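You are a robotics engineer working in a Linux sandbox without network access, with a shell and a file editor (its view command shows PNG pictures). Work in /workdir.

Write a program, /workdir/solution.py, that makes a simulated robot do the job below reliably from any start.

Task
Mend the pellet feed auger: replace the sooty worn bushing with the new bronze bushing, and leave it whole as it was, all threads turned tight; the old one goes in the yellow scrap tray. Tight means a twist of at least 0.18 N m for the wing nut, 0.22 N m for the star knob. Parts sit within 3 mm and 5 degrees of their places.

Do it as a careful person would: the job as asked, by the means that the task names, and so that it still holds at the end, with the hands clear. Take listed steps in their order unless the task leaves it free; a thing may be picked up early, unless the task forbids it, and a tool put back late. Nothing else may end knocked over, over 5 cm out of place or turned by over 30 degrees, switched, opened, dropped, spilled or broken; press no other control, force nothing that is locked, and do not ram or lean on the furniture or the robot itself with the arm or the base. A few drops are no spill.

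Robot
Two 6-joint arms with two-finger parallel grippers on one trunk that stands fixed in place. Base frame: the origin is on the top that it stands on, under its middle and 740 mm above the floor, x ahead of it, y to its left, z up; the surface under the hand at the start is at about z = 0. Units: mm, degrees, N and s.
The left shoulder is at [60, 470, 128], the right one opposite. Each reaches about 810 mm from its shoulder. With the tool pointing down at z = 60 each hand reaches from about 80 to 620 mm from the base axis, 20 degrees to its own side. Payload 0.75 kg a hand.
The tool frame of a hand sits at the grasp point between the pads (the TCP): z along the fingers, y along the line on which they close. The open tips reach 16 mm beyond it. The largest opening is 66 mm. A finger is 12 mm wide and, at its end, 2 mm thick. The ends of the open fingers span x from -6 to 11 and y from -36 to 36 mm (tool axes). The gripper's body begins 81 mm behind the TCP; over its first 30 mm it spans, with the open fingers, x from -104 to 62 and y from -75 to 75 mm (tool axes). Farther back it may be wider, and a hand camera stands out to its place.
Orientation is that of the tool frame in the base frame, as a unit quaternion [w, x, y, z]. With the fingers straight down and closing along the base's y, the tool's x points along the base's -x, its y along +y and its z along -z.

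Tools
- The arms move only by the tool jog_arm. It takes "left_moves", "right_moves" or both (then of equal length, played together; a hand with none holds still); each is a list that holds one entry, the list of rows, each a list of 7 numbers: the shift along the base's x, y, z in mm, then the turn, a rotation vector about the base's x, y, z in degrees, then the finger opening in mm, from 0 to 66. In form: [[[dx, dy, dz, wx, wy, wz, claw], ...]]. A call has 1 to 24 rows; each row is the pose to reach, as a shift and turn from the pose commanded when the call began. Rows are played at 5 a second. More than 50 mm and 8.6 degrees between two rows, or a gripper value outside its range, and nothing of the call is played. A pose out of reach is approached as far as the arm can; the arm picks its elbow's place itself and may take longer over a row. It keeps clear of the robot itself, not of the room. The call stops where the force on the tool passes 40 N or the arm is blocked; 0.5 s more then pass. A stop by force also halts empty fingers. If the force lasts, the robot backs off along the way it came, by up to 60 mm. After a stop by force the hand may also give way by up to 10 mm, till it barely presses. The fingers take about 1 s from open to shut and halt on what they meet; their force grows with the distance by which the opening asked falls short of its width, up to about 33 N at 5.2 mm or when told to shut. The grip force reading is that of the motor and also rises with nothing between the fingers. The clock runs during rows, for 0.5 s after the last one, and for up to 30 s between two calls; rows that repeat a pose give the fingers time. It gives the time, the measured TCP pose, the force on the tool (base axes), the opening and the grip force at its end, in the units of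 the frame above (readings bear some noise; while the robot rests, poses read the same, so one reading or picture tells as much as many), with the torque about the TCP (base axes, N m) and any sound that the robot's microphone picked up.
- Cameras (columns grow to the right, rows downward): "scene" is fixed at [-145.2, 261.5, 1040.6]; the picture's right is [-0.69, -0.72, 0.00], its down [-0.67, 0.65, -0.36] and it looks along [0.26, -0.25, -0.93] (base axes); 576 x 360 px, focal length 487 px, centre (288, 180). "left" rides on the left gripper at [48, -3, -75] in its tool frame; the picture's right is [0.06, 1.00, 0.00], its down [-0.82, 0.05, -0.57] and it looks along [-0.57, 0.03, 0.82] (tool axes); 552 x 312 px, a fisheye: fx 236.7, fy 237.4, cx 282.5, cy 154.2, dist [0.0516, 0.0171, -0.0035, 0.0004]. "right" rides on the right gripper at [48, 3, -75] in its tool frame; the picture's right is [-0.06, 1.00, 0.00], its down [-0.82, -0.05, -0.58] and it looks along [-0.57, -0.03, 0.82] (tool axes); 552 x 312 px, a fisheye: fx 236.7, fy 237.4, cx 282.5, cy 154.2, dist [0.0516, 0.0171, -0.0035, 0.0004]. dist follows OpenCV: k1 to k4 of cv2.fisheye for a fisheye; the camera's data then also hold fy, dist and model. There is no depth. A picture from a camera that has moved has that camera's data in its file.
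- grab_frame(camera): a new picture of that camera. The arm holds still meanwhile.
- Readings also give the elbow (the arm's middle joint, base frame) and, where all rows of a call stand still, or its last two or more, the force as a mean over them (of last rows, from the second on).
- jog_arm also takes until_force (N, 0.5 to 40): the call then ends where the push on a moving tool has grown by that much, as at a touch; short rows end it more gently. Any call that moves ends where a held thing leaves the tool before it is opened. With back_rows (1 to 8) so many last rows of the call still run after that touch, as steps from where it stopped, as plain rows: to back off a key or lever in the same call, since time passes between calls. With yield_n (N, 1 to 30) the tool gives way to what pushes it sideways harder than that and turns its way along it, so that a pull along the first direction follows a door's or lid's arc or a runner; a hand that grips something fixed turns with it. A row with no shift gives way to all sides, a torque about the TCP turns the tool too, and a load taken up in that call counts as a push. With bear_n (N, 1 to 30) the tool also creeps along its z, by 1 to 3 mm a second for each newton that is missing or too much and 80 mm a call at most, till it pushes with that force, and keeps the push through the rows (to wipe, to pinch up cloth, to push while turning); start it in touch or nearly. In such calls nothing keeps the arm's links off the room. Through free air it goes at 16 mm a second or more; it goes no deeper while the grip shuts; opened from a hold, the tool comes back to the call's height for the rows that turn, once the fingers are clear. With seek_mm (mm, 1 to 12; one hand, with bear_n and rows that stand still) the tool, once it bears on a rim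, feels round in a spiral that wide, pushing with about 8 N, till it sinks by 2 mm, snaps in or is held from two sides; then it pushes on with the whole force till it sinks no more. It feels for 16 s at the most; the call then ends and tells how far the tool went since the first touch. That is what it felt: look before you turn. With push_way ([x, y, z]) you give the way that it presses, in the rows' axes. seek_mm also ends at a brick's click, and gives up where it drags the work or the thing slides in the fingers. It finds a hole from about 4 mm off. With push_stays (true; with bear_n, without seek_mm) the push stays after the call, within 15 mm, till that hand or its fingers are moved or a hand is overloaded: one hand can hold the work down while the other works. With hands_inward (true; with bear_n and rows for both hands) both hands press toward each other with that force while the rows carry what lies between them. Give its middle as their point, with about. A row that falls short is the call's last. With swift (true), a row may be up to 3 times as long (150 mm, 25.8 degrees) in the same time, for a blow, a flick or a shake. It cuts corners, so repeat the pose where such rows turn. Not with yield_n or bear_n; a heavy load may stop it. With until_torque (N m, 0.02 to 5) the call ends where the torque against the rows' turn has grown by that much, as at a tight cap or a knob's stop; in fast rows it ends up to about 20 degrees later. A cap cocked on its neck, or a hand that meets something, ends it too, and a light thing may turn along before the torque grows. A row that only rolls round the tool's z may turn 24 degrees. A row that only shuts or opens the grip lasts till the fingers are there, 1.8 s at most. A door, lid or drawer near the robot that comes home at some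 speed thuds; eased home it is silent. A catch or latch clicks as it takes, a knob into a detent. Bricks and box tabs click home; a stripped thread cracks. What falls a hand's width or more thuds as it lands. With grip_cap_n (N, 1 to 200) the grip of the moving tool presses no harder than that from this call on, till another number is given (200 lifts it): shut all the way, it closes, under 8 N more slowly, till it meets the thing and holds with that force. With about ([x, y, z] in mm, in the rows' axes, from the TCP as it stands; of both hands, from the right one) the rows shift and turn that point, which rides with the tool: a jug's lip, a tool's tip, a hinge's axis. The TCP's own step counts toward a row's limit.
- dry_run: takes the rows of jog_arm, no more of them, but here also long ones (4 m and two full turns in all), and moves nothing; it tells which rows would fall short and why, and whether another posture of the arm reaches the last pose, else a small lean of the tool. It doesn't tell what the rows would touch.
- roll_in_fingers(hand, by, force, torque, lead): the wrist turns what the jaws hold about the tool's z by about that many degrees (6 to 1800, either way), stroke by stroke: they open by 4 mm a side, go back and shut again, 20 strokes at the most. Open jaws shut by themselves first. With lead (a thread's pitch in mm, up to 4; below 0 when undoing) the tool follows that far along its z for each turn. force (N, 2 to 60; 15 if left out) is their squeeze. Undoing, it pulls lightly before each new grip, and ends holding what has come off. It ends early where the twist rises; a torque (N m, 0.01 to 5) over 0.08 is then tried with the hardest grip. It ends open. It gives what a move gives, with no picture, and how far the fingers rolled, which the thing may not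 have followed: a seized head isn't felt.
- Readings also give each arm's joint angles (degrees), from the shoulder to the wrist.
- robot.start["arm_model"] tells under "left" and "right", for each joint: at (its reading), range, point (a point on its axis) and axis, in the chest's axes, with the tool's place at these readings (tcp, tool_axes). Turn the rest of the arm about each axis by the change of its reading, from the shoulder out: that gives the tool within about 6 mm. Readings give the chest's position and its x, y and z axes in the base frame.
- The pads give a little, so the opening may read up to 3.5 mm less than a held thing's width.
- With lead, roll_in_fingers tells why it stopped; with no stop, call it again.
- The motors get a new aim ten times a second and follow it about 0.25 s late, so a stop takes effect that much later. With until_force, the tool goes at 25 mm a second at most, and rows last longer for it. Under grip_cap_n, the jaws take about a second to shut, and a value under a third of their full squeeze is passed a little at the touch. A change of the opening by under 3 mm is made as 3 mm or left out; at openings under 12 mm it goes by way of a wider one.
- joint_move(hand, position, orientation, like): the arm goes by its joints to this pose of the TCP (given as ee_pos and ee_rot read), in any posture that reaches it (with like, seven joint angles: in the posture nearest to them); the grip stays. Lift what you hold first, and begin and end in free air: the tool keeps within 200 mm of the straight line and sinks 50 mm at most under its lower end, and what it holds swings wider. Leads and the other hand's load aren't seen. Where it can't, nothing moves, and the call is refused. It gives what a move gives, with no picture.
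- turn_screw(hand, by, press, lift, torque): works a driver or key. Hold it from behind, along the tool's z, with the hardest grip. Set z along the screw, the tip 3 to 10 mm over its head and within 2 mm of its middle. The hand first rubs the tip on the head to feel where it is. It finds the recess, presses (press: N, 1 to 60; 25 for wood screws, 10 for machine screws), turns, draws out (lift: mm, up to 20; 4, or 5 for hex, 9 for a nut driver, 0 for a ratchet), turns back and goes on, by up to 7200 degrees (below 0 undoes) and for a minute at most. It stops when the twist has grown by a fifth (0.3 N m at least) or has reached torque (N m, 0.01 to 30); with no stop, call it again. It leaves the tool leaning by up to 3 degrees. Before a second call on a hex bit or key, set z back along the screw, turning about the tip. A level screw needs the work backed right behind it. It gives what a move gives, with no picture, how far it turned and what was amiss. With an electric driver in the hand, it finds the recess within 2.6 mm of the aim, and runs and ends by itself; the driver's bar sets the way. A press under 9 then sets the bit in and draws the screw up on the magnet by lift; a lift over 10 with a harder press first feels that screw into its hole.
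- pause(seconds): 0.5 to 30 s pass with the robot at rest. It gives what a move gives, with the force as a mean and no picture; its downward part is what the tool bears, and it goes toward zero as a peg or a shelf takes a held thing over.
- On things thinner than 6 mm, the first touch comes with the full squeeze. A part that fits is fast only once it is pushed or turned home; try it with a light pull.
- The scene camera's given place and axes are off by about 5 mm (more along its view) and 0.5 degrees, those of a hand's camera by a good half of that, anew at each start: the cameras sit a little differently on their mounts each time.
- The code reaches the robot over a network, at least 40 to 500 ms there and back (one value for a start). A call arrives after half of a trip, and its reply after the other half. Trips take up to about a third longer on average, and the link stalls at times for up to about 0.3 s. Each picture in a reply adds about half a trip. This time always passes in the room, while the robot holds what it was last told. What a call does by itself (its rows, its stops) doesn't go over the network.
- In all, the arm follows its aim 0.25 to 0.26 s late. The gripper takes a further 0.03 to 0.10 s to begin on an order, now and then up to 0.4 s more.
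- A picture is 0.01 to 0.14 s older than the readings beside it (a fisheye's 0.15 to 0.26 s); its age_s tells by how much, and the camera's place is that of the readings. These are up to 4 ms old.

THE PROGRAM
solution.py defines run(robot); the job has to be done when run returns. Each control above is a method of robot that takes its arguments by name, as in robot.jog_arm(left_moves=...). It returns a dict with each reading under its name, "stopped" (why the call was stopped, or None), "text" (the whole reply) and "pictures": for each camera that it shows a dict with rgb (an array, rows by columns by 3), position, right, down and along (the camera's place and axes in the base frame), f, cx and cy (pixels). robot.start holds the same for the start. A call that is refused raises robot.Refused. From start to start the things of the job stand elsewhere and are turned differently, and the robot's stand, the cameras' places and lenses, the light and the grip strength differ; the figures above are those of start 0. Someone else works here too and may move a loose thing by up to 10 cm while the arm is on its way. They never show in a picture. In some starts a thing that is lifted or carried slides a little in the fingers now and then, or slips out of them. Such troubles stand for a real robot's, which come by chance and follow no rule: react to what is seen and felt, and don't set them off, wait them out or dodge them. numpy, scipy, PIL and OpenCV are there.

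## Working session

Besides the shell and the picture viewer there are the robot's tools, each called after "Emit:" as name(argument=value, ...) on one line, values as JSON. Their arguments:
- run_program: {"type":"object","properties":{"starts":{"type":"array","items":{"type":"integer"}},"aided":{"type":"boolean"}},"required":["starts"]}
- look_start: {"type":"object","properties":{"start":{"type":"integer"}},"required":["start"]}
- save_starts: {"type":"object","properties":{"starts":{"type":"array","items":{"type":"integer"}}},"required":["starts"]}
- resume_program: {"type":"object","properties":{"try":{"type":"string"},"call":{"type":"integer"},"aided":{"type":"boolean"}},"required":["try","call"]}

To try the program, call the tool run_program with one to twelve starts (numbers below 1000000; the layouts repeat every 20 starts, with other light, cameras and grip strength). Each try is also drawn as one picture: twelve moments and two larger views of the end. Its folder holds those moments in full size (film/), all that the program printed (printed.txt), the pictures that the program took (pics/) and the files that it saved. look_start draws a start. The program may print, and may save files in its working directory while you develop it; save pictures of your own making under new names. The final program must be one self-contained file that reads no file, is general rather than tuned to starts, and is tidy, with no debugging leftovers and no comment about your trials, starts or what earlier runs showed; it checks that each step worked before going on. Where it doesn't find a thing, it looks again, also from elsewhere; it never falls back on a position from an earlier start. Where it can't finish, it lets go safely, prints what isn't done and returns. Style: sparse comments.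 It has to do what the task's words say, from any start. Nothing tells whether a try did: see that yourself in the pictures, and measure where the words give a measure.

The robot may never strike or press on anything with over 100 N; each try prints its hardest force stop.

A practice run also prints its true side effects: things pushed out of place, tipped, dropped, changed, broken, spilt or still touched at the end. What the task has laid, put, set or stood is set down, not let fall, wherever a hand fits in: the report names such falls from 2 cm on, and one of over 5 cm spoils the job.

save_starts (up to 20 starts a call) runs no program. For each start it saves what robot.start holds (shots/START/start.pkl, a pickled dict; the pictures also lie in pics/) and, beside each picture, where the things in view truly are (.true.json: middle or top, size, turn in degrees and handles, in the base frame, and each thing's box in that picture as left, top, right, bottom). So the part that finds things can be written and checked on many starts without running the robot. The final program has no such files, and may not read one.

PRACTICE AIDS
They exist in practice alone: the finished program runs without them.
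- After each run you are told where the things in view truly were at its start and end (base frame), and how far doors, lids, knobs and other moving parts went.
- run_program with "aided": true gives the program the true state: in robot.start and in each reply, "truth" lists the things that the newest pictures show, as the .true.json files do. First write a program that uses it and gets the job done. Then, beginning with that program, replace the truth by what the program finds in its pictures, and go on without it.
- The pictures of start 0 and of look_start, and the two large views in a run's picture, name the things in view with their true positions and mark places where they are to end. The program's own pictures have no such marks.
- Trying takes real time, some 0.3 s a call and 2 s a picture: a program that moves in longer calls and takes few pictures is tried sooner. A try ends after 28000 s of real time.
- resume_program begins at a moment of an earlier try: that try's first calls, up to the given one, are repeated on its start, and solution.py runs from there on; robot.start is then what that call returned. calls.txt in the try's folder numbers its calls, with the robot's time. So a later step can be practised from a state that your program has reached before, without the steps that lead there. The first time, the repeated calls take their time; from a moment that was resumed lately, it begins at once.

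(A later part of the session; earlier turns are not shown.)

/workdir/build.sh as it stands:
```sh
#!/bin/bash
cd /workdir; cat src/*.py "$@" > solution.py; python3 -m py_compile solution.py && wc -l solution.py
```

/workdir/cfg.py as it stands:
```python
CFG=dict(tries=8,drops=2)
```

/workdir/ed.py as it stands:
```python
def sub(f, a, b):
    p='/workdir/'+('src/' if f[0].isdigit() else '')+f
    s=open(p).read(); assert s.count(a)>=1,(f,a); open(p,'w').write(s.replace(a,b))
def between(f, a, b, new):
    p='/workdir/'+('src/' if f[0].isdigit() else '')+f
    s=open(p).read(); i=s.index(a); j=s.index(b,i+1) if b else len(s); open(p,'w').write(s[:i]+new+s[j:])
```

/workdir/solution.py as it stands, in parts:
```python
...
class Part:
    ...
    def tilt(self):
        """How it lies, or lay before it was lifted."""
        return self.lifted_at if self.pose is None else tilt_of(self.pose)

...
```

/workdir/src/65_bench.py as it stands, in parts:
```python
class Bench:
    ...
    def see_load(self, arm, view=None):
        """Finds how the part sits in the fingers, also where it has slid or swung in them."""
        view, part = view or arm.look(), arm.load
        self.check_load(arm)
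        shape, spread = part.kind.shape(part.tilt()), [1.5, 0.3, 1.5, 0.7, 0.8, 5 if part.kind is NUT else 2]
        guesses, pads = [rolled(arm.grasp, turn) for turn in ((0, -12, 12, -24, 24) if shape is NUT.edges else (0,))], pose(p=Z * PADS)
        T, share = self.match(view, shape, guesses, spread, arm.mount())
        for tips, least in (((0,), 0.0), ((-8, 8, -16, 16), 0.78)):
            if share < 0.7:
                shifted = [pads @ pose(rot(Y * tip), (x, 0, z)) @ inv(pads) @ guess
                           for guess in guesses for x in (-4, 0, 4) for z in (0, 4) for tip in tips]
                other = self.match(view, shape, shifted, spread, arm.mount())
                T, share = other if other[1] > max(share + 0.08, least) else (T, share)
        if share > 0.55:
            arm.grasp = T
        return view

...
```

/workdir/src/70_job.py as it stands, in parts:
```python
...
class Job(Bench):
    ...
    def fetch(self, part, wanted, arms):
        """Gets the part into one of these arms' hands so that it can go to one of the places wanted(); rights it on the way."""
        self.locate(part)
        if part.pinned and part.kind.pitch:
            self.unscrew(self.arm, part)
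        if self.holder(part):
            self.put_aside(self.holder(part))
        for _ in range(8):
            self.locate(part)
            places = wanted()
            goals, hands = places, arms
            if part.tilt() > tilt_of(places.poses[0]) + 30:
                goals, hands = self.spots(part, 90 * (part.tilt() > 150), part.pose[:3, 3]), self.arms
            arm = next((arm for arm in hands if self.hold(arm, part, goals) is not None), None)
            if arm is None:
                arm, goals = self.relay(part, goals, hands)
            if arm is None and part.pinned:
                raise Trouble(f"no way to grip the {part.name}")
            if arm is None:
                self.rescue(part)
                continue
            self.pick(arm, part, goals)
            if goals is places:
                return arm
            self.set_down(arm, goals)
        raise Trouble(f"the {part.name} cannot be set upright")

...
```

```bash
cd /workdir; cat > a.py <<'EOF'
from ed import *
sub('65_bench.py', '''        for tips, least in (((0,), 0.0), ((-8, 8, -16, 16), 0.78)):''', '''        for tips, gain in (((0,), 0.08), ((-8, 8, -16, 16), 0.2)):''')
sub('65_bench.py', '''other if other[1] > max(share + 0.08, least) else''', '''other if other[1] > share + gain else''')
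sub('70_job.py', '''90 * (part.tilt() > 150)''', '''90 * (part.tilt() > 105)''')
EOF
python3 a.py; echo "CFG=dict(tries=8)" > cfg.py; ./build.sh dev.py; python3 -c "import ast;ast.parse(open('solution.py').read())"
```

```text
2223 solution.py
```

Emit:
run_program(starts=[242,243,244,245,246,247,248,249,252,258,260,261])

```text
start 242: the program ran to its end; ended at 1121 s after 576 calls; force stops 0; side effects: none; picture: runs/057_start242/film.png
truly, at the start (base frame, mm): new bronze bushing middle [193.0, -47.0, 12.0], turned 150.0 degrees; retainer plate middle [285.0, 110.0, 111.0], turned -90.0 degrees; drive gear middle [285.0, 110.0, 143.0], turned -90.0 degrees; wing nut middle [285.0, 165.0, 126.0], turned -90.0 degrees; wing nut middle [285.0, 55.0, 126.0], turned -90.0 degrees; star knob middle [285.0, 110.0, 164.0], turned -90.0 degrees; yellow scrap tray inside top [280.0, -180.0, 4.0], turned -90.0 degrees; yellow scrap tray middle [280.0, -180.0, 13.0], turned -90.0 degrees; leaflet middle [576.0, 183.0, 133.0], turned -91.0 degrees
truly, at the end (base frame, mm): retainer plate middle [285.0, 111.0, 111.0], turned -90.0 degrees; drive gear middle [285.0, 110.0, 143.0], turned -90.0 degrees; wing nut middle [285.0, 165.0, 126.0], turned -74.0 degrees; wing nut middle [285.0, 55.0, 126.0], turned 112.0 degrees; star knob middle [285.0, 110.0, 164.0], turned 46.0 degrees; sooty worn bushing middle [281.0, -154.0, 16.0], turned -20.0 degrees; yellow scrap tray inside top [280.0, -180.0, 4.0], turned -90.0 degrees
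575 1121s DONE
real 832 s, cpu 61 s

start 243: the program ran to its end; ended at 1105 s after 615 calls; force stops 0; side effects: none; picture: runs/057_start243/film.png
truly, at the start (base frame, mm): new bronze bushing middle [182.0, 14.0, 12.0], turned 159.0 degrees; retainer plate middle [285.0, 110.0, 111.0], turned -90.0 degrees; drive gear middle [285.0, 110.0, 143.0], turned -90.0 degrees; wing nut middle [285.0, 165.0, 126.0], turned -90.0 degrees; wing nut middle [285.0, 55.0, 126.0], turned -90.0 degrees; star knob middle [285.0, 110.0, 164.0], turned -90.0 degrees; yellow scrap tray inside top [280.0, -180.0, 4.0], turned -90.0 degrees; yellow scrap tray middle [280.0, -180.0, 13.0], turned -90.0 degrees; leaflet middle [567.0, 60.0, 133.0], turned -80.0 degrees
truly, at the end (base frame, mm): retainer plate middle [286.0, 109.0, 111.0], turned -90.0 degrees; drive gear middle [285.0, 110.0, 143.0], turned -90.0 degrees; wing nut middle [285.0, 165.0, 126.0], turned -72.0 degrees; wing nut middle [285.0, 55.0, 126.0], turned -70.0 degrees; star knob middle [285.0, 110.0, 164.0], turned 42.0 degrees; sooty worn bushing middle [284.0, -144.0, 16.0], turned 89.0 degrees; yellow scrap tray inside top [280.0, -180.0, 4.0], turned -90.0 degrees
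614 1105s DONE
real 799 s, cpu 59 s

start 244: the program ran to its end; ended at 1070 s after 611 calls; force stops 0; side effects: none; picture: runs/057_start244/film.png
truly, at the start (base frame, mm): new bronze bushing middle [139.0, 188.0, 12.0], turned 147.0 degrees; retainer plate middle [285.0, 110.0, 111.0], turned -90.0 degrees; drive gear middle [285.0, 110.0, 143.0], turned -90.0 degrees; wing nut middle [285.0, 165.0, 126.0], turned -90.0 degrees; wing nut middle [285.0, 55.0, 126.0], turned -90.0 degrees; star knob middle [285.0, 110.0, 164.0], turned -90.0 degrees; yellow scrap tray inside top [280.0, -180.0, 4.0], turned -90.0 degrees; leaflet middle [468.0, 236.0, 133.0], turned -83.0 degrees; yellow scrap tray middle [280.0, -180.0, 13.0], turned -90.0 degrees
truly, at the end (base frame, mm): retainer plate middle [284.0, 111.0, 111.0], turned -90.0 degrees; drive gear middle [285.0, 110.0, 143.0], turned -95.0 degrees; wing nut middle [285.0, 165.0, 126.0], turned 109.0 degrees; wing nut middle [285.0, 55.0, 126.0], turned -67.0 degrees; star knob middle [285.0, 110.0, 164.0], turned 48.0 degrees; sooty worn bushing middle [281.0, -147.0, 16.0], turned 113.0 degrees; yellow scrap tray inside top [280.0, -180.0, 4.0], turned -90.0 degrees; leaflet middle [468.0, 236.0, 133.0], turned -83.0 degrees
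610 1070s DONE
real 798 s, cpu 71 s

start 245: the program ran to its end; ended at 1282 s after 639 calls; force stops 0; side effects: none; picture: runs/057_start245/film.png
truly, at the start (base frame, mm): new bronze bushing middle [117.0, 107.0, 12.0], turned 124.0 degrees; retainer plate middle [285.0, 110.0, 111.0], turned -90.0 degrees; drive gear middle [285.0, 110.0, 143.0], turned -90.0 degrees; wing nut middle [285.0, 165.0, 126.0], turned -90.0 degrees; wing nut middle [285.0, 55.0, 126.0], turned -90.0 degrees; star knob middle [285.0, 110.0, 164.0], turned -90.0 degrees; yellow scrap tray inside top [231.0, -97.0, 4.0], turned 95.0 degrees; leaflet middle [549.0, 212.0, 133.0], turned -79.0 degrees; yellow scrap tray middle [231.0, -97.0, 13.0], turned 95.0 degrees
truly, at the end (base frame, mm): retainer plate middle [285.0, 111.0, 111.0], turned -90.0 degrees; drive gear middle [285.0, 110.0, 143.0], turned -90.0 degrees; wing nut middle [285.0, 165.0, 126.0], turned -74.0 degrees; wing nut middle [285.0, 55.0, 126.0], turned -86.0 degrees; star knob middle [285.0, 110.0, 164.0], turned 60.0 degrees; sooty worn bushing middle [229.0, -60.0, 16.0], turned -130.0 degrees; yellow scrap tray inside top [231.0, -97.0, 4.0], turned 95.0 degrees; leaflet middle [549.0, 212.0, 133.0], turned -79.0 degrees
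638 1281s DONE
real 877 s, cpu 62 s

start 246: the program ran to its end; ended at 1162 s after 665 calls; force stops 0; side effects: none; picture: runs/057_start246/film.png
truly, at the start (base frame, mm): new bronze bushing middle [158.0, 25.0, 12.0], turned -103.0 degrees; retainer plate middle [285.0, 110.0, 111.0], turned -90.0 degrees; drive gear middle [285.0, 110.0, 143.0], turned -90.0 degrees; wing nut middle [285.0, 165.0, 126.0], turned -90.0 degrees; wing nut middle [285.0, 55.0, 126.0], turned -90.0 degrees; star knob middle [285.0, 110.0, 164.0], turned -90.0 degrees; yellow scrap tray inside top [280.0, -180.0, 4.0], turned -90.0 degrees; leaflet middle [483.0, 138.0, 133.0], turned -81.0 degrees; yellow scrap tray middle [280.0, -180.0, 13.0], turned -90.0 degrees
truly, at the end (base frame, mm): retainer plate middle [286.0, 109.0, 111.0], turned -90.0 degrees; drive gear middle [285.0, 111.0, 143.0], turned -90.0 degrees; wing nut middle [285.0, 165.0, 126.0], turned -92.0 degrees; wing nut middle [285.0, 55.0, 126.0], turned -88.0 degrees; star knob middle [285.0, 110.0, 164.0], turned 43.0 degrees; sooty worn bushing middle [281.0, -145.0, 16.0], turned 112.0 degrees; yellow scrap tray inside top [280.0, -180.0, 4.0], turned -90.0 degrees
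479 826s MISHAP 10 the second wing nut is not where it was
664 1162s DONE
real 844 s, cpu 73 s

start 247: the program ran to its end; ended at 1390 s after 683 calls; force stops 0; side effects: none; picture: runs/057_start247/film.png
truly, at the start (base frame, mm): new bronze bushing middle [323.0, -29.0, 12.0], turned -108.0 degrees; retainer plate middle [285.0, 110.0, 111.0], turned -90.0 degrees; drive gear middle [285.0, 110.0, 143.0], turned -90.0 degrees; wing nut middle [285.0, 165.0, 126.0], turned -90.0 degrees; wing nut middle [285.0, 55.0, 126.0], turned -90.0 degrees; star knob middle [285.0, 110.0, 164.0], turned -90.0 degrees; yellow scrap tray inside top [174.0, -91.0, 4.0], turned -33.0 degrees; yellow scrap tray middle [174.0, -91.0, 13.0], turned -33.0 degrees; leaflet middle [500.0, 131.0, 133.0], turned -94.0 degrees
truly, at the end (base frame, mm): retainer plate middle [286.0, 109.0, 111.0], turned -90.0 degrees; drive gear middle [285.0, 110.0, 143.0], turned -90.0 degrees; wing nut middle [285.0, 165.0, 126.0], turned -89.0 degrees; wing nut middle [285.0, 55.0, 126.0], turned -92.0 degrees; star knob middle [285.0, 110.0, 164.0], turned 44.0 degrees; sooty worn bushing middle [203.0, -92.0, 16.0], turned 18.0 degrees; yellow scrap tray inside top [174.0, -91.0, 4.0], turned -33.0 degrees
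349 718s MISHAP 7 the new bushing does not go down
682 1390s DONE
real 979 s, cpu 80 s

start 248: the program ran to its end; ended at 805 s after 461 calls; force stops 0; side effects: none; picture: runs/057_start248/film.png
truly, at the start (base frame, mm): new bronze bushing middle [297.0, 65.0, 12.0], turned 111.0 degrees; retainer plate middle [185.0, 110.0, 111.0], turned -90.0 degrees; drive gear middle [185.0, 110.0, 143.0], turned -90.0 degrees; wing nut middle [185.0, 165.0, 126.0], turned -90.0 degrees; wing nut middle [185.0, 55.0, 126.0], turned -90.0 degrees; star knob middle [185.0, 110.0, 164.0], turned -90.0 degrees; yellow scrap tray inside top [180.0, -180.0, 4.0], turned -90.0 degrees; leaflet middle [490.0, 181.0, 133.0], turned -92.0 degrees; yellow scrap tray middle [180.0, -180.0, 13.0], turned -90.0 degrees
truly, at the end (base frame, mm): new bronze bushing middle [185.0, 109.0, 94.0], turned -159.0 degrees; retainer plate middle [242.0, 578.0, 5.0], turned -7.0 degrees; drive gear middle [294.0, 341.0, 7.0], turned -29.0 degrees; wing nut middle [313.0, 440.0, 10.0], turned 60.0 degrees; wing nut middle [296.0, 243.0, 10.0], turned -90.0 degrees; star knob middle [215.0, 281.0, 15.0], turned 91.0 degrees; sooty worn bushing middle [178.0, -182.0, 16.0], turned -36.0 degrees; yellow scrap tray inside top [180.0, -180.0, 4.0], turned -90.0 degrees; enamel mug middle [550.0, 690.0, 40.0], turned 50.0 degrees; leaflet middle [490.0, 181.0, 133.0], turned -92.0 degrees
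369 596s MISHAP 8 the retainer plate is not where it was
382 618s RESCUE retainer plate
382 618s MISHAP 8 no hand can get at the retainer plate
395 649s RESCUE retainer plate
395 649s MISHAP 8 no hand can get at the retainer plate
408 679s RESCUE retainer plate
408 679s MISHAP 8 no hand can get at the retainer plate
421 707s RESCUE retainer plate
421 707s MISHAP 8 no hand can get at the retainer plate
434 737s RESCUE retainer plate
434 737s MISHAP 8 no hand can get at the retainer plate
447 767s RESCUE retainer plate
447 767s MISHAP 8 no hand can get at the retainer plate
460 797s RESCUE retainer plate
460 797s MISHAP 8 no hand can get at the retainer plate
460 797s FAILED 8 fit the retainer plate Trouble('gave up')
real 766 s, cpu 135 s

start 249: the program ran to its end; ended at 1133 s after 605 calls; force stops 0; side effects: none; picture: runs/057_start249/film.png
truly, at the start (base frame, mm): new bronze bushing middle [119.0, 221.0, 12.0], turned 69.0 degrees; retainer plate middle [185.0, 110.0, 111.0], turned -90.0 degrees; drive gear middle [185.0, 110.0, 143.0], turned -90.0 degrees; wing nut middle [185.0, 165.0, 126.0], turned -90.0 degrees; wing nut middle [185.0, 55.0, 126.0], turned -90.0 degrees; star knob middle [185.0, 110.0, 164.0], turned -90.0 degrees; yellow scrap tray inside top [180.0, -180.0, 4.0], turned -90.0 degrees; leaflet middle [483.0, 54.0, 133.0], turned -104.0 degrees; yellow scrap tray middle [180.0, -180.0, 13.0], turned -90.0 degrees
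truly, at the end (base frame, mm): retainer plate middle [186.0, 109.0, 111.0], turned -90.0 degrees; drive gear middle [185.0, 111.0, 143.0], turned -90.0 degrees; wing nut middle [185.0, 165.0, 126.0], turned -106.0 degrees; wing nut middle [185.0, 55.0, 126.0], turned -103.0 degrees; star knob middle [185.0, 110.0, 164.0], turned 29.0 degrees; sooty worn bushing middle [180.0, -158.0, 16.0], turned 36.0 degrees; yellow scrap tray inside top [180.0, -180.0, 4.0], turned -90.0 degrees; enamel mug middle [550.0, 690.0, 40.0], turned 50.0 degrees
604 1132s DONE
real 837 s, cpu 70 s

start 252: the program ran to its end; ended at 4438 s after 2020 calls; force stops 0; side effects: none; picture: runs/057_start252/film.png
truly, at the start (base frame, mm): new bronze bushing middle [141.0, 191.0, 12.0], turned 27.0 degrees; retainer plate middle [135.0, 60.0, 111.0], turned -90.0 degrees; drive gear middle [135.0, 60.0, 143.0], turned -90.0 degrees; wing nut middle [135.0, 115.0, 126.0], turned -90.0 degrees; wing nut middle [135.0, 5.0, 126.0], turned -90.0 degrees; star knob middle [135.0, 60.0, 164.0], turned -90.0 degrees; sooty worn bushing middle [135.0, 60.0, 94.0], turned -90.0 degrees; yellow scrap tray inside top [130.0, -230.0, 4.0], turned -90.0 degrees; leaflet middle [361.0, 177.0, 133.0], turned -96.0 degrees; yellow scrap tray middle [130.0, -230.0, 13.0], turned -90.0 degrees
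truly, at the end (base frame, mm): new bronze bushing middle [135.0, 59.0, 94.0], turned -46.0 degrees; retainer plate middle [135.0, 59.0, 111.0], turned -90.0 degrees; drive gear middle [45.0, 239.0, 7.0], turned -152.0 degrees; wing nut middle [225.0, -104.0, 10.0], turned -151.0 degrees; wing nut middle [124.0, 257.0, 10.0], turned 28.0 degrees; star knob middle [194.0, 276.0, 15.0], turned -92.0 degrees; sooty worn bushing middle [131.0, -205.0, 16.0], turned -98.0 degrees; yellow scrap tray inside top [130.0, -230.0, 4.0], turned -90.0 degrees; yellow scrap tray middle [130.0, -230.0, 13.0], turned -90.0 degrees; leaflet middle [361.0, 177.0, 133.0], turned -96.0 degrees
s RESCUE first wing nut
436 805s RESCUE first wing nut
465 877s RESCUE first wing nut
491 938s RESCUE first wing nut
519 1001s RESCUE first wing nut
546 1062s RESCUE first wing nut
573 1124s RESCUE first wing nut
600 1185s RESCUE first wing nut
615 1218s MISHAP 9 the first wing nut cannot be set upright
630 1251s RESCUE first wing nut
653 1307s RESCUE first wing nut
680 1368s RESCUE first wing nut
706 1429s RESCUE first wing nut
715 1454s MISHAP 9 the fingers are held up
732 1485s RESCUE first wing nut
758 1546s RESCUE first wing nut
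788 1610s RESCUE first wing nut
814 1674s RESCUE first wing nut
844 1740s RESCUE first wing nut
867 1794s RESCUE first wing nut
894 1855s RESCUE first wing nut
918 1910s RESCUE first wing nut
933 1947s MISHAP 9 the first wing nut cannot be set upright
948 1978s RESCUE first wing nut
974 2038s RESCUE first wing nut
1000 2101s RESCUE first wing nut
1024 2158s RESCUE first wing nut
1054 2222s RESCUE first wing nut
1081 2285s RESCUE first wing nut
1107 2348s RESCUE first wing nut
1136 2414s RESCUE first wing nut
1151 2448s MISHAP 9 the first wing nut cannot be set upright
1166 2479s RESCUE first wing nut
1190 2533s RESCUE first wing nut
1216 2594s RESCUE first wing nut
1246 2660s RESCUE first wing nut
1272 2721s RESCUE first wing nut
1298 2781s RESCUE first wing nut
1323 2839s RESCUE first wing nut
1346 2894s RESCUE first wing nut
1360 2926s MISHAP 9 the first wing nut cannot be set upright
1375 2958s RESCUE first wing nut
1402 3021s RESCUE first wing nut
1426 3077s RESCUE first wing nut
1452 3139s RESCUE first wing nut
1479 3204s RESCUE first wing nut
1508 3267s RESCUE first wing nut
1535 3327s RESCUE first wing nut
1562 3386s RESCUE first wing nut
1574 3418s MISHAP 9 the first wing nut cannot be set upright
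1589 3451s RESCUE first wing nut
1615 3514s RESCUE first wing nut
1645 3579s RESCUE first wing nut
1675 3645s RESCUE first wing nut
1703 3709s RESCUE first wing nut
1730 3774s RESCUE first wing nut
1756 3836s RESCUE first wing nut
1786 3902s RESCUE first wing nut
1798 3934s MISHAP 9 the first wing nut cannot be set upright
1813 3966s RESCUE first wing nut
1840 4028s RESCUE first wing nut
1869 4096s RESCUE first wing nut
1892 4150s RESCUE first wing nut
1917 4207s RESCUE first wing nut
1947 4274s RESCUE first wing nut
1977 4341s RESCUE first wing nut
2007 4408s RESCUE first wing nut
2019 4438s MISHAP 9 the first wing nut cannot be set upright
2019 4438s FAILED 9 fit the first wing nut Trouble('gave up')
real 3008 s, cpu 954 s

start 258: the program ran to its end; ended at 1259 s after 710 calls; force stops 0; side effects: none; picture: runs/057_start258/film.png
truly, at the start (base frame, mm): new bronze bushing middle [186.0, 8.0, 12.0], turned 169.0 degrees; retainer plate middle [285.0, 110.0, 111.0], turned -90.0 degrees; drive gear middle [285.0, 110.0, 143.0], turned -90.0 degrees; wing nut middle [285.0, 165.0, 126.0], turned -90.0 degrees; wing nut middle [285.0, 55.0, 126.0], turned -90.0 degrees; star knob middle [285.0, 110.0, 164.0], turned -90.0 degrees; yellow scrap tray inside top [280.0, -180.0, 4.0], turned -90.0 degrees; yellow scrap tray middle [280.0, -180.0, 13.0], turned -90.0 degrees; leaflet middle [510.0, 47.0, 133.0], turned -106.0 degrees
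truly, at the end (base frame, mm): retainer plate middle [286.0, 109.0, 111.0], turned -90.0 degrees; drive gear middle [285.0, 110.0, 143.0], turned -90.0 degrees; wing nut middle [285.0, 165.0, 126.0], turned -41.0 degrees; wing nut middle [285.0, 55.0, 126.0], turned -88.0 degrees; star knob middle [285.0, 110.0, 164.0], turned 47.0 degrees; sooty worn bushing middle [280.0, -147.0, 16.0], turned 114.0 degrees; yellow scrap tray inside top [280.0, -180.0, 4.0], turned -90.0 degrees
366 631s MISHAP 9 the first wing nut is not where it was
380 662s RESCUE first wing nut
489 864s MISHAP 9 the fingers slid off the first wing nut
709 1258s DONE
real 961 s, cpu 106 s

start 260: the program ran to its end; ended at 1436 s after 629 calls; force stops 0; side effects: none; picture: runs/057_start260/film.png
truly, at the start (base frame, mm): new bronze bushing middle [176.0, 203.0, 12.0], turned 128.0 degrees; retainer plate middle [135.0, 60.0, 111.0], turned -90.0 degrees; drive gear middle [135.0, 60.0, 143.0], turned -90.0 degrees; wing nut middle [135.0, 115.0, 126.0], turned -90.0 degrees; wing nut middle [135.0, 5.0, 126.0], turned -90.0 degrees; star knob middle [135.0, 60.0, 164.0], turned -90.0 degrees; yellow scrap tray inside top [130.0, -230.0, 4.0], turned -90.0 degrees; leaflet middle [380.0, 165.0, 133.0], turned -102.0 degrees; yellow scrap tray middle [130.0, -230.0, 13.0], turned -90.0 degrees
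truly, at the end (base frame, mm): retainer plate middle [135.0, 59.0, 111.0], turned -90.0 degrees; drive gear middle [135.0, 60.0, 143.0], turned -90.0 degrees; wing nut middle [135.0, 115.0, 126.0], turned -27.0 degrees; wing nut middle [135.0, 5.0, 126.0], turned -66.0 degrees; star knob middle [135.0, 60.0, 164.0], turned 3.0 degrees; sooty worn bushing middle [131.0, -219.0, 16.0], turned -120.0 degrees; yellow scrap tray inside top [130.0, -230.0, 4.0], turned -90.0 degrees; enamel mug middle [500.0, 640.0, 40.0], turned 50.0 degrees; leaflet middle [380.0, 165.0, 133.0], turned -102.0 degrees
389 858s MISHAP 9 the first wing nut is not where it was
628 1435s DONE
real 1004 s, cpu 98 s

start 261: the program ran to its end; ended at 1145 s after 686 calls; force stops 0; side effects: none; picture: runs/057_start261/film.png
truly, at the start (base frame, mm): new bronze bushing middle [286.0, -25.0, 12.0], turned 1.0 degrees; retainer plate middle [115.0, -110.0, 111.0], turned 90.0 degrees; drive gear middle [115.0, -110.0, 143.0], turned 90.0 degrees; wing nut middle [115.0, -165.0, 126.0], turned 90.0 degrees; wing nut middle [115.0, -55.0, 126.0], turned 90.0 degrees; star knob middle [115.0, -110.0, 164.0], turned 90.0 degrees; yellow scrap tray inside top [120.0, 180.0, 4.0], turned 90.0 degrees
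truly, at the end (base frame, mm): new bronze bushing middle [115.0, -109.0, 94.0], turned -84.0 degrees; retainer plate middle [115.0, -111.0, 111.0], turned 90.0 degrees; drive gear middle [115.0, -109.0, 143.0], turned 90.0 degrees; wing nut middle [115.0, -165.0, 126.0], turned 86.0 degrees; wing nut middle [115.0, -55.0, 126.0], turned 127.0 degrees; star knob middle [115.0, -110.0, 164.0], turned -164.0 degrees; sooty worn bushing middle [120.0, 181.0, 16.0], turned 21.0 degrees; yellow scrap tray inside top [120.0, 180.0, 4.0], turned 90.0 degrees
608 1001s MISHAP 12 the star knob does not go on
685 1145s DONE
real 854 s, cpu 63 s
```

```bash
cd /workdir; grep -n -E "STEP|MISHAP|RESCUE|part nut|blobs|shut" runs/057_start252/trace.txt | sed -n '/STEP 9/,$p' | cut -c1-170 | head -40; grep -E "STEP|part (nut|knob|gear|plate)" runs/057_start252/trace.txt | cut -c1-120 | head -30
```

```text
396:395 711s STEP 9 fit the first wing nut
397:395 711s RESCUE first wing nut
412:412 759s   blobs first wing nut [47] [ 260. -100.] [ 160. -408.] [ 92. -44.]
428:433 801s   pic 52 part nut [ 251.8 -105.3    0.3] y32 t0 T0 moved [-0.4 -0.1  0.3 -0.  -0.  16.8] n 4 share 0.73 []
429:433 801s   pic 52 part nut [ 245.8 -112.3    6.4] y29 t90 T90 moved [ 0.2 -0.3 -0.3 -0.  -0.  -1.4] n 4 share 0.41 []
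430:433 801s   pic 52 part nut [ 245.5 -113.3   11.2] y-75 t63 T117 moved [ -14.6   -2.    -0.1    0.     0.  -134.6] n 4 share 0.39 []
432:436 805s   pic 53 part nut [ 252.  -105.6    0.2] y32 t0 T0 moved [ -1.   -0.3   0.2  -0.   -0.  -14.7] n 4 share 0.81 []
433:436 805s   pic 53 part nut [259.4 -95.2   6.3] y-118 t90 T90 moved [-0.1 -0.5 -0.4 16.9 31.8  0.5] n 4 share 0.43 []
434:436 805s   pic 53 part nut [ 262.8 -104.7   11.2] y75 t63 T117 moved [  8.3  -6.   -0.   -0.    0.  -91.6] n 4 share 0.53 []
435:436 805s RESCUE first wing nut
453:457 860s   blobs first wing nut [54] [224. -92.] [256.  -8.] [ 156. -300.] [ 116. -300.] [ 120. -224.]
457:462 872s   pic 55 part nut [ 222.7 -100.8    0.3] y9 t0 T0 moved [ -0.    0.3   0.3  -0.    0.  -21. ] n 4 share 0.74 []
458:462 872s   pic 55 part nut [233.  -94.5   6.5] y18 t90 T90 moved [ 1.9  5.3 -0.1 -0.  -0.  18.2] n 4 share 0.51 []
459:462 872s   pic 55 part nut [ 212.2 -106.2   11.1] y-14 t63 T117 moved [-18.4  -4.3  -0.1  -0.    0.  -73.6] n 4 share 0.48 []
461:465 877s   pic 56 part nut [ 221.8 -101.     0.3] y7 t0 T0 moved [  0.4  -0.2   0.3  -0.    0.  -16.9] n 4 share 0.84 []
462:465 877s   pic 56 part nut [ 228.1 -103.3    6.6] y-34 t90 T90 moved [  14.8  -12.2   -0.1  -36.7  -30.8 -141.8] n 4 share 0.40 []
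463:465 877s   pic 56 part nut [ 209.9 -105.2   10.9] y-34 t63 T117 moved [ -0.6   3.   -0.3  -0.   -0.  -13.1] n 4 share 0.38 []
464:465 877s RESCUE first wing nut
477:480 914s   blobs first wing nut [57] [220. -96.] [256.  -8.] [ 128. -300.] [ 176. -196.] [ 168. -300.]
482:486 929s   pic 58 part nut [218.9 -99.8   0.4] y24 t0 T0 moved [ 0.2  0.1  0.4 -0.  -0.   9.3] n 4 share 0.89 []
483:486 929s   pic 58 part nut [ 218.7 -109.4    6.4] y88 t90 T90 moved [ -3.5   1.   -0.6   2.1 -17.9 -16.8] n 4 share 0.53 []
484:486 929s   pic 58 part nut [ 223.7 -109.3   10.9] y29 t63 T117 moved [ 5.  -2.5 -0.3 -0.  -0.  28.9] n 4 share 0.49 []
488:491 938s   pic 59 part nut [ 218.7 -100.3    0.5] y24 t0 T0 moved [  -0.2   -0.5    0.5    0.    -0.  -165.7] n 4 share 0.89 []
489:491 938s   pic 59 part nut [ 220.3 -114.4    6.3] y-68 t90 T90 moved [ -6.1 -12.4  -0.4  -0.   -0.  -47.5] n 4 share 0.45 []
490:491 938s   pic 59 part nut [ 209.8 -107.8   11.8] y-5 t63 T117 moved [-0.1  0.2  0.5 -0.  -0.   1.1] n 4 share 0.43 []
491:491 938s RESCUE first wing nut
507:508 978s   blobs first wing nut [60] [ 220. -104.] [256.  -8.] [ 128. -300.] [ 168. -300.] [ 120. -224.]
512:514 992s   pic 61 part nut [ 220.1 -101.1    0.2] y30 t0 T0 moved [  0.1   0.3   0.2  -0.   -0.  -15.3] n 4 share 0.93 []
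513:514 992s   pic 61 part nut [ 224.7 -108.9    6.7] y-139 t90 T90 moved [ -2.3  -0.4   0.  -11.   14.3 -14.5] n 4 share 0.41 []
514:514 992s   pic 61 part nut [ 221.8 -107.8   11.9] y15 t63 T117 moved [ -2.8  -1.7   0.7  -0.    0.  -30. ] n 4 share 0.48 []
518:519 1001s   pic 62 part nut [ 220.  -101.7    0.5] y30 t0 T0 moved [  -0.1   -0.6    0.5   -0.     0.  -164.7] n 4 share 0.86 []
519:519 1001s   pic 62 part nut [213.4 -91.8   6.8] y-109 t90 T90 moved [ 0.   0.1 -0.2  0.   0.  -0.6] n 4 share 0.47 []
520:519 1001s   pic 62 part nut [ 207.3 -102.1   11.3] y-122 t63 T117 moved [ 0.3  0.6  0.1  0.  -0.  -1.9] n 4 share 0.36 []
521:519 1001s RESCUE first wing nut
535:535 1039s   blobs first wing nut [63] [ 224. -100.] [256.  -8.] [ 156. -300.] [ 116. -300.] [ 120. -224.]
540:541 1053s   pic 64 part nut [ 221.3 -100.7    0.5] y31 t0 T0 moved [-0.1  0.6  0.5 -0.  -0.  15.6] n 4 share 0.93 []
541:541 1053s   pic 64 part nut [ 225.8 -109.2    5.9] y118 t90 T90 moved [ -1.1  -0.1  -1.1   8.7 -15.7  -2. ] n 4 share 0.46 []
542:541 1053s   pic 64 part nut [ 224.4 -106.2   11.2] y30 t63 T117 moved [ -1.6  -0.3  -0.    0.    0.  -14.6] n 4 share 0.54 []
546:546 1062s   pic 65 part nut [ 221.3 -101.4    0.7] y30 t0 T0 moved [  -0.     0.6    0.7   -0.     0.  -165.1] n 4 share 0.84 []
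547:546 1062s   pic 65 part nut [216.9 -89.9   6.6] y-86 t90 T90 moved [ -9.7   4.2  -0.   -0.4 -18.7  55.7] n 4 share 0.52 []
0 0s STEP 0 find the auger, the tray and the new bushing
43 69s STEP 1 take off the star knob
47 78s   pic 12 part knob [133.1  63.9 149.5] y91 t0 T0 moved [ 0.1  0.1 -0.5 -0.   0.1 -0.7] n 5 share 0.90 []
106 204s   pic 15 part knob [187.1 281.9  -1.3] y-150 t0 T0 moved [-1.7 -2.6 -1.3 -0.   0.  24. ] n 10 share 1.00 []
106 204s STEP 2 take off the drive gear
111 221s   pic 16 part gear [133.8  64.1 134.4] y92 t0 T0 moved [ 0.2  0.1 -1.6 -0.   0.   0.1] n 3 share 0.99 []
129 243s   pic 19 part gear [ 40.  240.2  -2.1] y30 t0 T0 moved [-0.5  1.2 -2.1  0.   0.   4.9] n 6 share 1.00 []
129 243s STEP 3 take off the second wing nut
134 254s   pic 20 part nut [135.7   9.  116. ] y91 t0 T0 moved [  0.1   0.1  -0.    0.   -0.  -15.3] n 12 share 0.91 []
154 292s   pic 21 part nut [135.8   8.8 116.8] y64 t0 T0 moved [ 0.4 -0.3 -0.4 -0.  -0.  62.7] n 12 share 0.82 []
165 311s   pic 22 part nut [135.6   9.2 116.4] y38 t0 T0 moved [  0.2   0.   -0.8  -0.   -0.  -41.6] n 12 share 0.82 []
225 424s   pic 25 part nut [118.7 260.4  -0.3] y30 t0 T0 moved [ 0.8  0.5 -0.3 -0.   0.  74.8] n 24 share 0.90 []
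225 424s STEP 4 take off the first wing nut
229 432s   pic 26 part nut [132.7 119.4 115.7] y92 t0 T0 moved [ -0.    0.2  -0.3   0.   -0.  -14.5] n 12 share 0.90 []
288 555s   pic 29 part nut [203.4 218.    0.1] y-176 t0 T0 moved [ 0.2  0.2  0.1  0.  -0.  79.2] n 24 share 0.69 []
288 555s STEP 5 take off the retainer plate
293 566s   pic 30 part plate [134.6  64.4 106.2] y92 t0 T0 moved [ 0.   0.2  0.2 -0.  -0.   0.1] n 1 share 0.99 []
308 588s   pic 33 part plate [ 238.4 -160.8    0.2] y120 t0 T0 moved [-0.3  0.3  0.2  0.   0.  -0.2] n 2 share 1.00 []
308 588s STEP 6 put the worn bushing in the tray
333 624s STEP 7 fit the new bushing
363 668s STEP 8 fit the retainer plate
368 678s   pic 43 part plate [ 239.  -160.7   -0.2] y120 t0 T0 moved [ 0.6 -1.  -0.4  0.   0.   0.1] n 2 share 1.00 []
395 711s   pic 46 part plate [134.8  63.6 106.1] y92 t0 T0 moved [-0.  -0.7  0.1 -0.  -0.  -0.1] n 1 share 0.98 []
395 711s STEP 9 fit the first wing nut
433 801s   pic 52 part nut [ 251.8 -105.3    0.3] y32 t0 T0 moved [-0.4 -0.1  0.3 -0.  -0.  16.8] n 4 share 0.73 []
433 801s   pic 52 part nut [ 245.8 -112.3    6.4] y29 t90 T90 moved [ 0.2 -0.3 -0.3 -0.  -0.  -1.4] n 4 share 0.41 []
433 801s   pic 52 part nut [ 245.5 -113.3   11.2] y-75 t63 T117 moved [ -14.6   -2.    -0.1    0.     0.  -134.6] n 4 sh
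436 805s   pic 53 part nut [ 252.  -105.6    0.2] y32 t0 T0 moved [ -1.   -0.3   0.2  -0.   -0.  -14.7] n 4 share 0.81 [
436 805s   pic 53 part nut [259.4 -95.2   6.3] y-118 t90 T90 moved [-0.1 -0.5 -0.4 16.9 31.8  0.5] n 4 share 0.43 []
436 805s   pic 53 part nut [ 262.8 -104.7   11.2] y75 t63 T117 moved [  8.3  -6.   -0.   -0.    0.  -91.6] n 4 share 0.5
```

```bash
cd /workdir; grep -E "STEP|MISHAP|RESCUE|part nut|held nut|blobs|shut|gate" runs/057_start258/trace.txt | sed -n '/STEP 9/,/STEP 10/p' | cut -c1-150 | head -70; ls runs/057_start252/*.pkl | head -30
```

```text
361 621s STEP 9 fit the first wing nut
366 631s   pic 45 part nut [413.4 328.5   0.1] y44 t0 T0 moved [ 26.2 -25.2   0.    0.   -0.   89.5] n 24 share 0.03 []
366 631s MISHAP 9 the first wing nut is not where it was
370 637s   blobs first wing nut [46] [468. 296.] [328. 192.] [260. 188.] [340. 152.] [472. 224.]
375 652s   pic 47 part nut [466.8 295.2   0.7] y33 t0 T0 moved [ 0.1 -0.8  0.7  0.   0.  17.6] n 4 share 0.83 []
375 652s   pic 47 part nut [465.8 310.8   6.8] y-101 t90 T90 moved [   9.8   26.6    0.2  -47.4   17.6 -153.5] n 4 share 0.48 []
375 652s   pic 47 part nut [460.5 297.9  10.8] y-105 t63 T117 moved [-16.6   5.   -0.4   0.   -0.  179.5] n 4 share 0.52 []
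380 662s   pic 48 part nut [465.5 295.7   0.1] y33 t0 T0 moved [   2.7   -2.1    0.1    0.    -0.  -164.7] n 4 share 0.73 []
380 662s   pic 48 part nut [449.4 304.1   6.5] y-161 t90 T90 moved [-6.1  0.1 -0.5  0.   0.  17.4] n 4 share 0.44 []
380 662s   pic 48 part nut [471.1 306.   11.1] y166 t63 T117 moved [  2.2   1.3  -0.1  -0.    0.  -16.8] n 4 share 0.34 []
380 662s RESCUE first wing nut
400 708s   blobs first wing nut [49] [ 96. -84.] [300. -88.] [  52. -364.] [  12. -372.] [ 404. -476.]
420 743s   pic 54 part nut [ 93.2 -81.1  -0.3] y148 t0 T0 moved [ -0.2   0.3  -0.3   0.   -0.  -17.2] n 4 share 0.84 []
420 743s   pic 54 part nut [ 96.4 -67.8   6.6] y76 t90 T90 moved [ -3.8   1.9  -0.1 -13.6 -33.5  15.3] n 4 share 0.50 []
420 743s   pic 54 part nut [ 98.9 -80.9  11.2] y91 t63 T117 moved [  0.7  -8.7  -0.   -0.    0.  -58.7] n 4 share 0.56 []
423 746s   pic 55 part nut [ 93.3 -81.1  -0.4] y148 t0 T0 moved [  0.1   0.   -0.4  -0.    0.  -14.6] n 4 share 0.92 []
423 746s   pic 55 part nut [ 99.7 -69.1   6.2] y75 t90 T90 moved [ -7.6  21.8  -0.5  -0.   -0.  107.1] n 4 share 0.47 []
423 746s   pic 55 part nut [ 99.1 -81.8  10.6] y88 t63 T117 moved [   8.6   -9.9   -0.6    0.    -0.  -104.5] n 4 share 0.57 []
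426 756s   pic 56 part nut [ 92.8 -81.2  -0.3] y150 t0 T0 moved [ 8.5 -4.1  0.   0.   0.  76.4] n 24 share 0.87 []
431 762s   shut first wing nut 12.80
434 765s   pic 57 held nut [-3.1  0.  20.2] y-180 t18 T162 moved [ 0.7  0.1 -0.1  0.2 -0.   0.4] n 5 share 0.84 []
439 771s   pic 58 held nut [-2.8  0.  20.1] y-180 t18 T162 moved [ 0.2 -0.  -0.1  0.2 -0.   0.2] n 5 share 0.79 []
445 778s   pic 59 part nut [140.7 -79.8  -0.3] y-152 t0 T0 moved [ 0.7  0.6 -0.3 -0.  -0.  73.5] n 24 share 0.88 []
451 794s   pic 60 part nut [144.  -81.7  -0.7] y-151 t0 T0 moved [ 0.3  0.2 -0.3 -0.  -0.  75.4] n 24 share 0.80 []
454 798s   shut first wing nut 12.80
457 801s   pic 61 held nut [-2.9  0.  18.9] y-180 t18 T162 moved [-0.5  0.   0.3  0.1  0.1 -0.1] n 5 share 0.78 []
462 809s   pic 62 held nut [-3.3  0.  19.4] y180 t18 T162 moved [-0.4 -0.   0.5  0.1  0.1 -0.3] n 5 share 0.80 []
466 814s   gate passed [0.8 0.1] 0.70 next [0.3 0. ]
472 824s   shut first wing nut 12.10
475 832s   shut first wing nut 12.10
478 840s   shut first wing nut 12.10
485 852s   shut first wing nut 12.10
488 860s   shut first wing nut 12.10
489 864s MISHAP 9 the fingers slid off the first wing nut
496 872s   pic 63 part nut [288.6 162.7 120.4] y146 t0 T0 moved [ -0.2   0.1   0.6   0.1  -0.1 -50.2] n 12 share 0.87 []
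500 879s   shut first wing nut 12.80
503 887s   shut first wing nut 12.80
506 895s   shut first wing nut 12.80
509 902s   shut first wing nut 12.80
512 910s   shut first wing nut 12.80
515 917s   shut first wing nut 12.80
518 925s   shut first wing nut 12.10
526 933s STEP 10 fit the second wing nut
runs/057_start252/ck_0.pkl
runs/057_start252/ck_1.pkl
runs/057_start252/ck_2.pkl
runs/057_start252/ck_3.pkl
runs/057_start252/ck_4.pkl
runs/057_start252/ck_5.pkl
runs/057_start252/ck_6.pkl
runs/057_start252/ck_7.pkl
runs/057_start252/ck_8.pkl
runs/057_start252/ck_9.pkl
runs/057_start252/log.pkl
runs/057_start252/mis_1151.pkl
runs/057_start252/mis_1360.pkl
runs/057_start252/mis_147.pkl
runs/057_start252/mis_1574.pkl
runs/057_start252/mis_160.pkl
runs/057_start252/mis_1798.pkl
runs/057_start252/mis_2019.pkl
runs/057_start252/mis_615.pkl
runs/057_start252/mis_715.pkl
runs/057_start252/mis_933.pkl
runs/057_start252/moves.pkl
```

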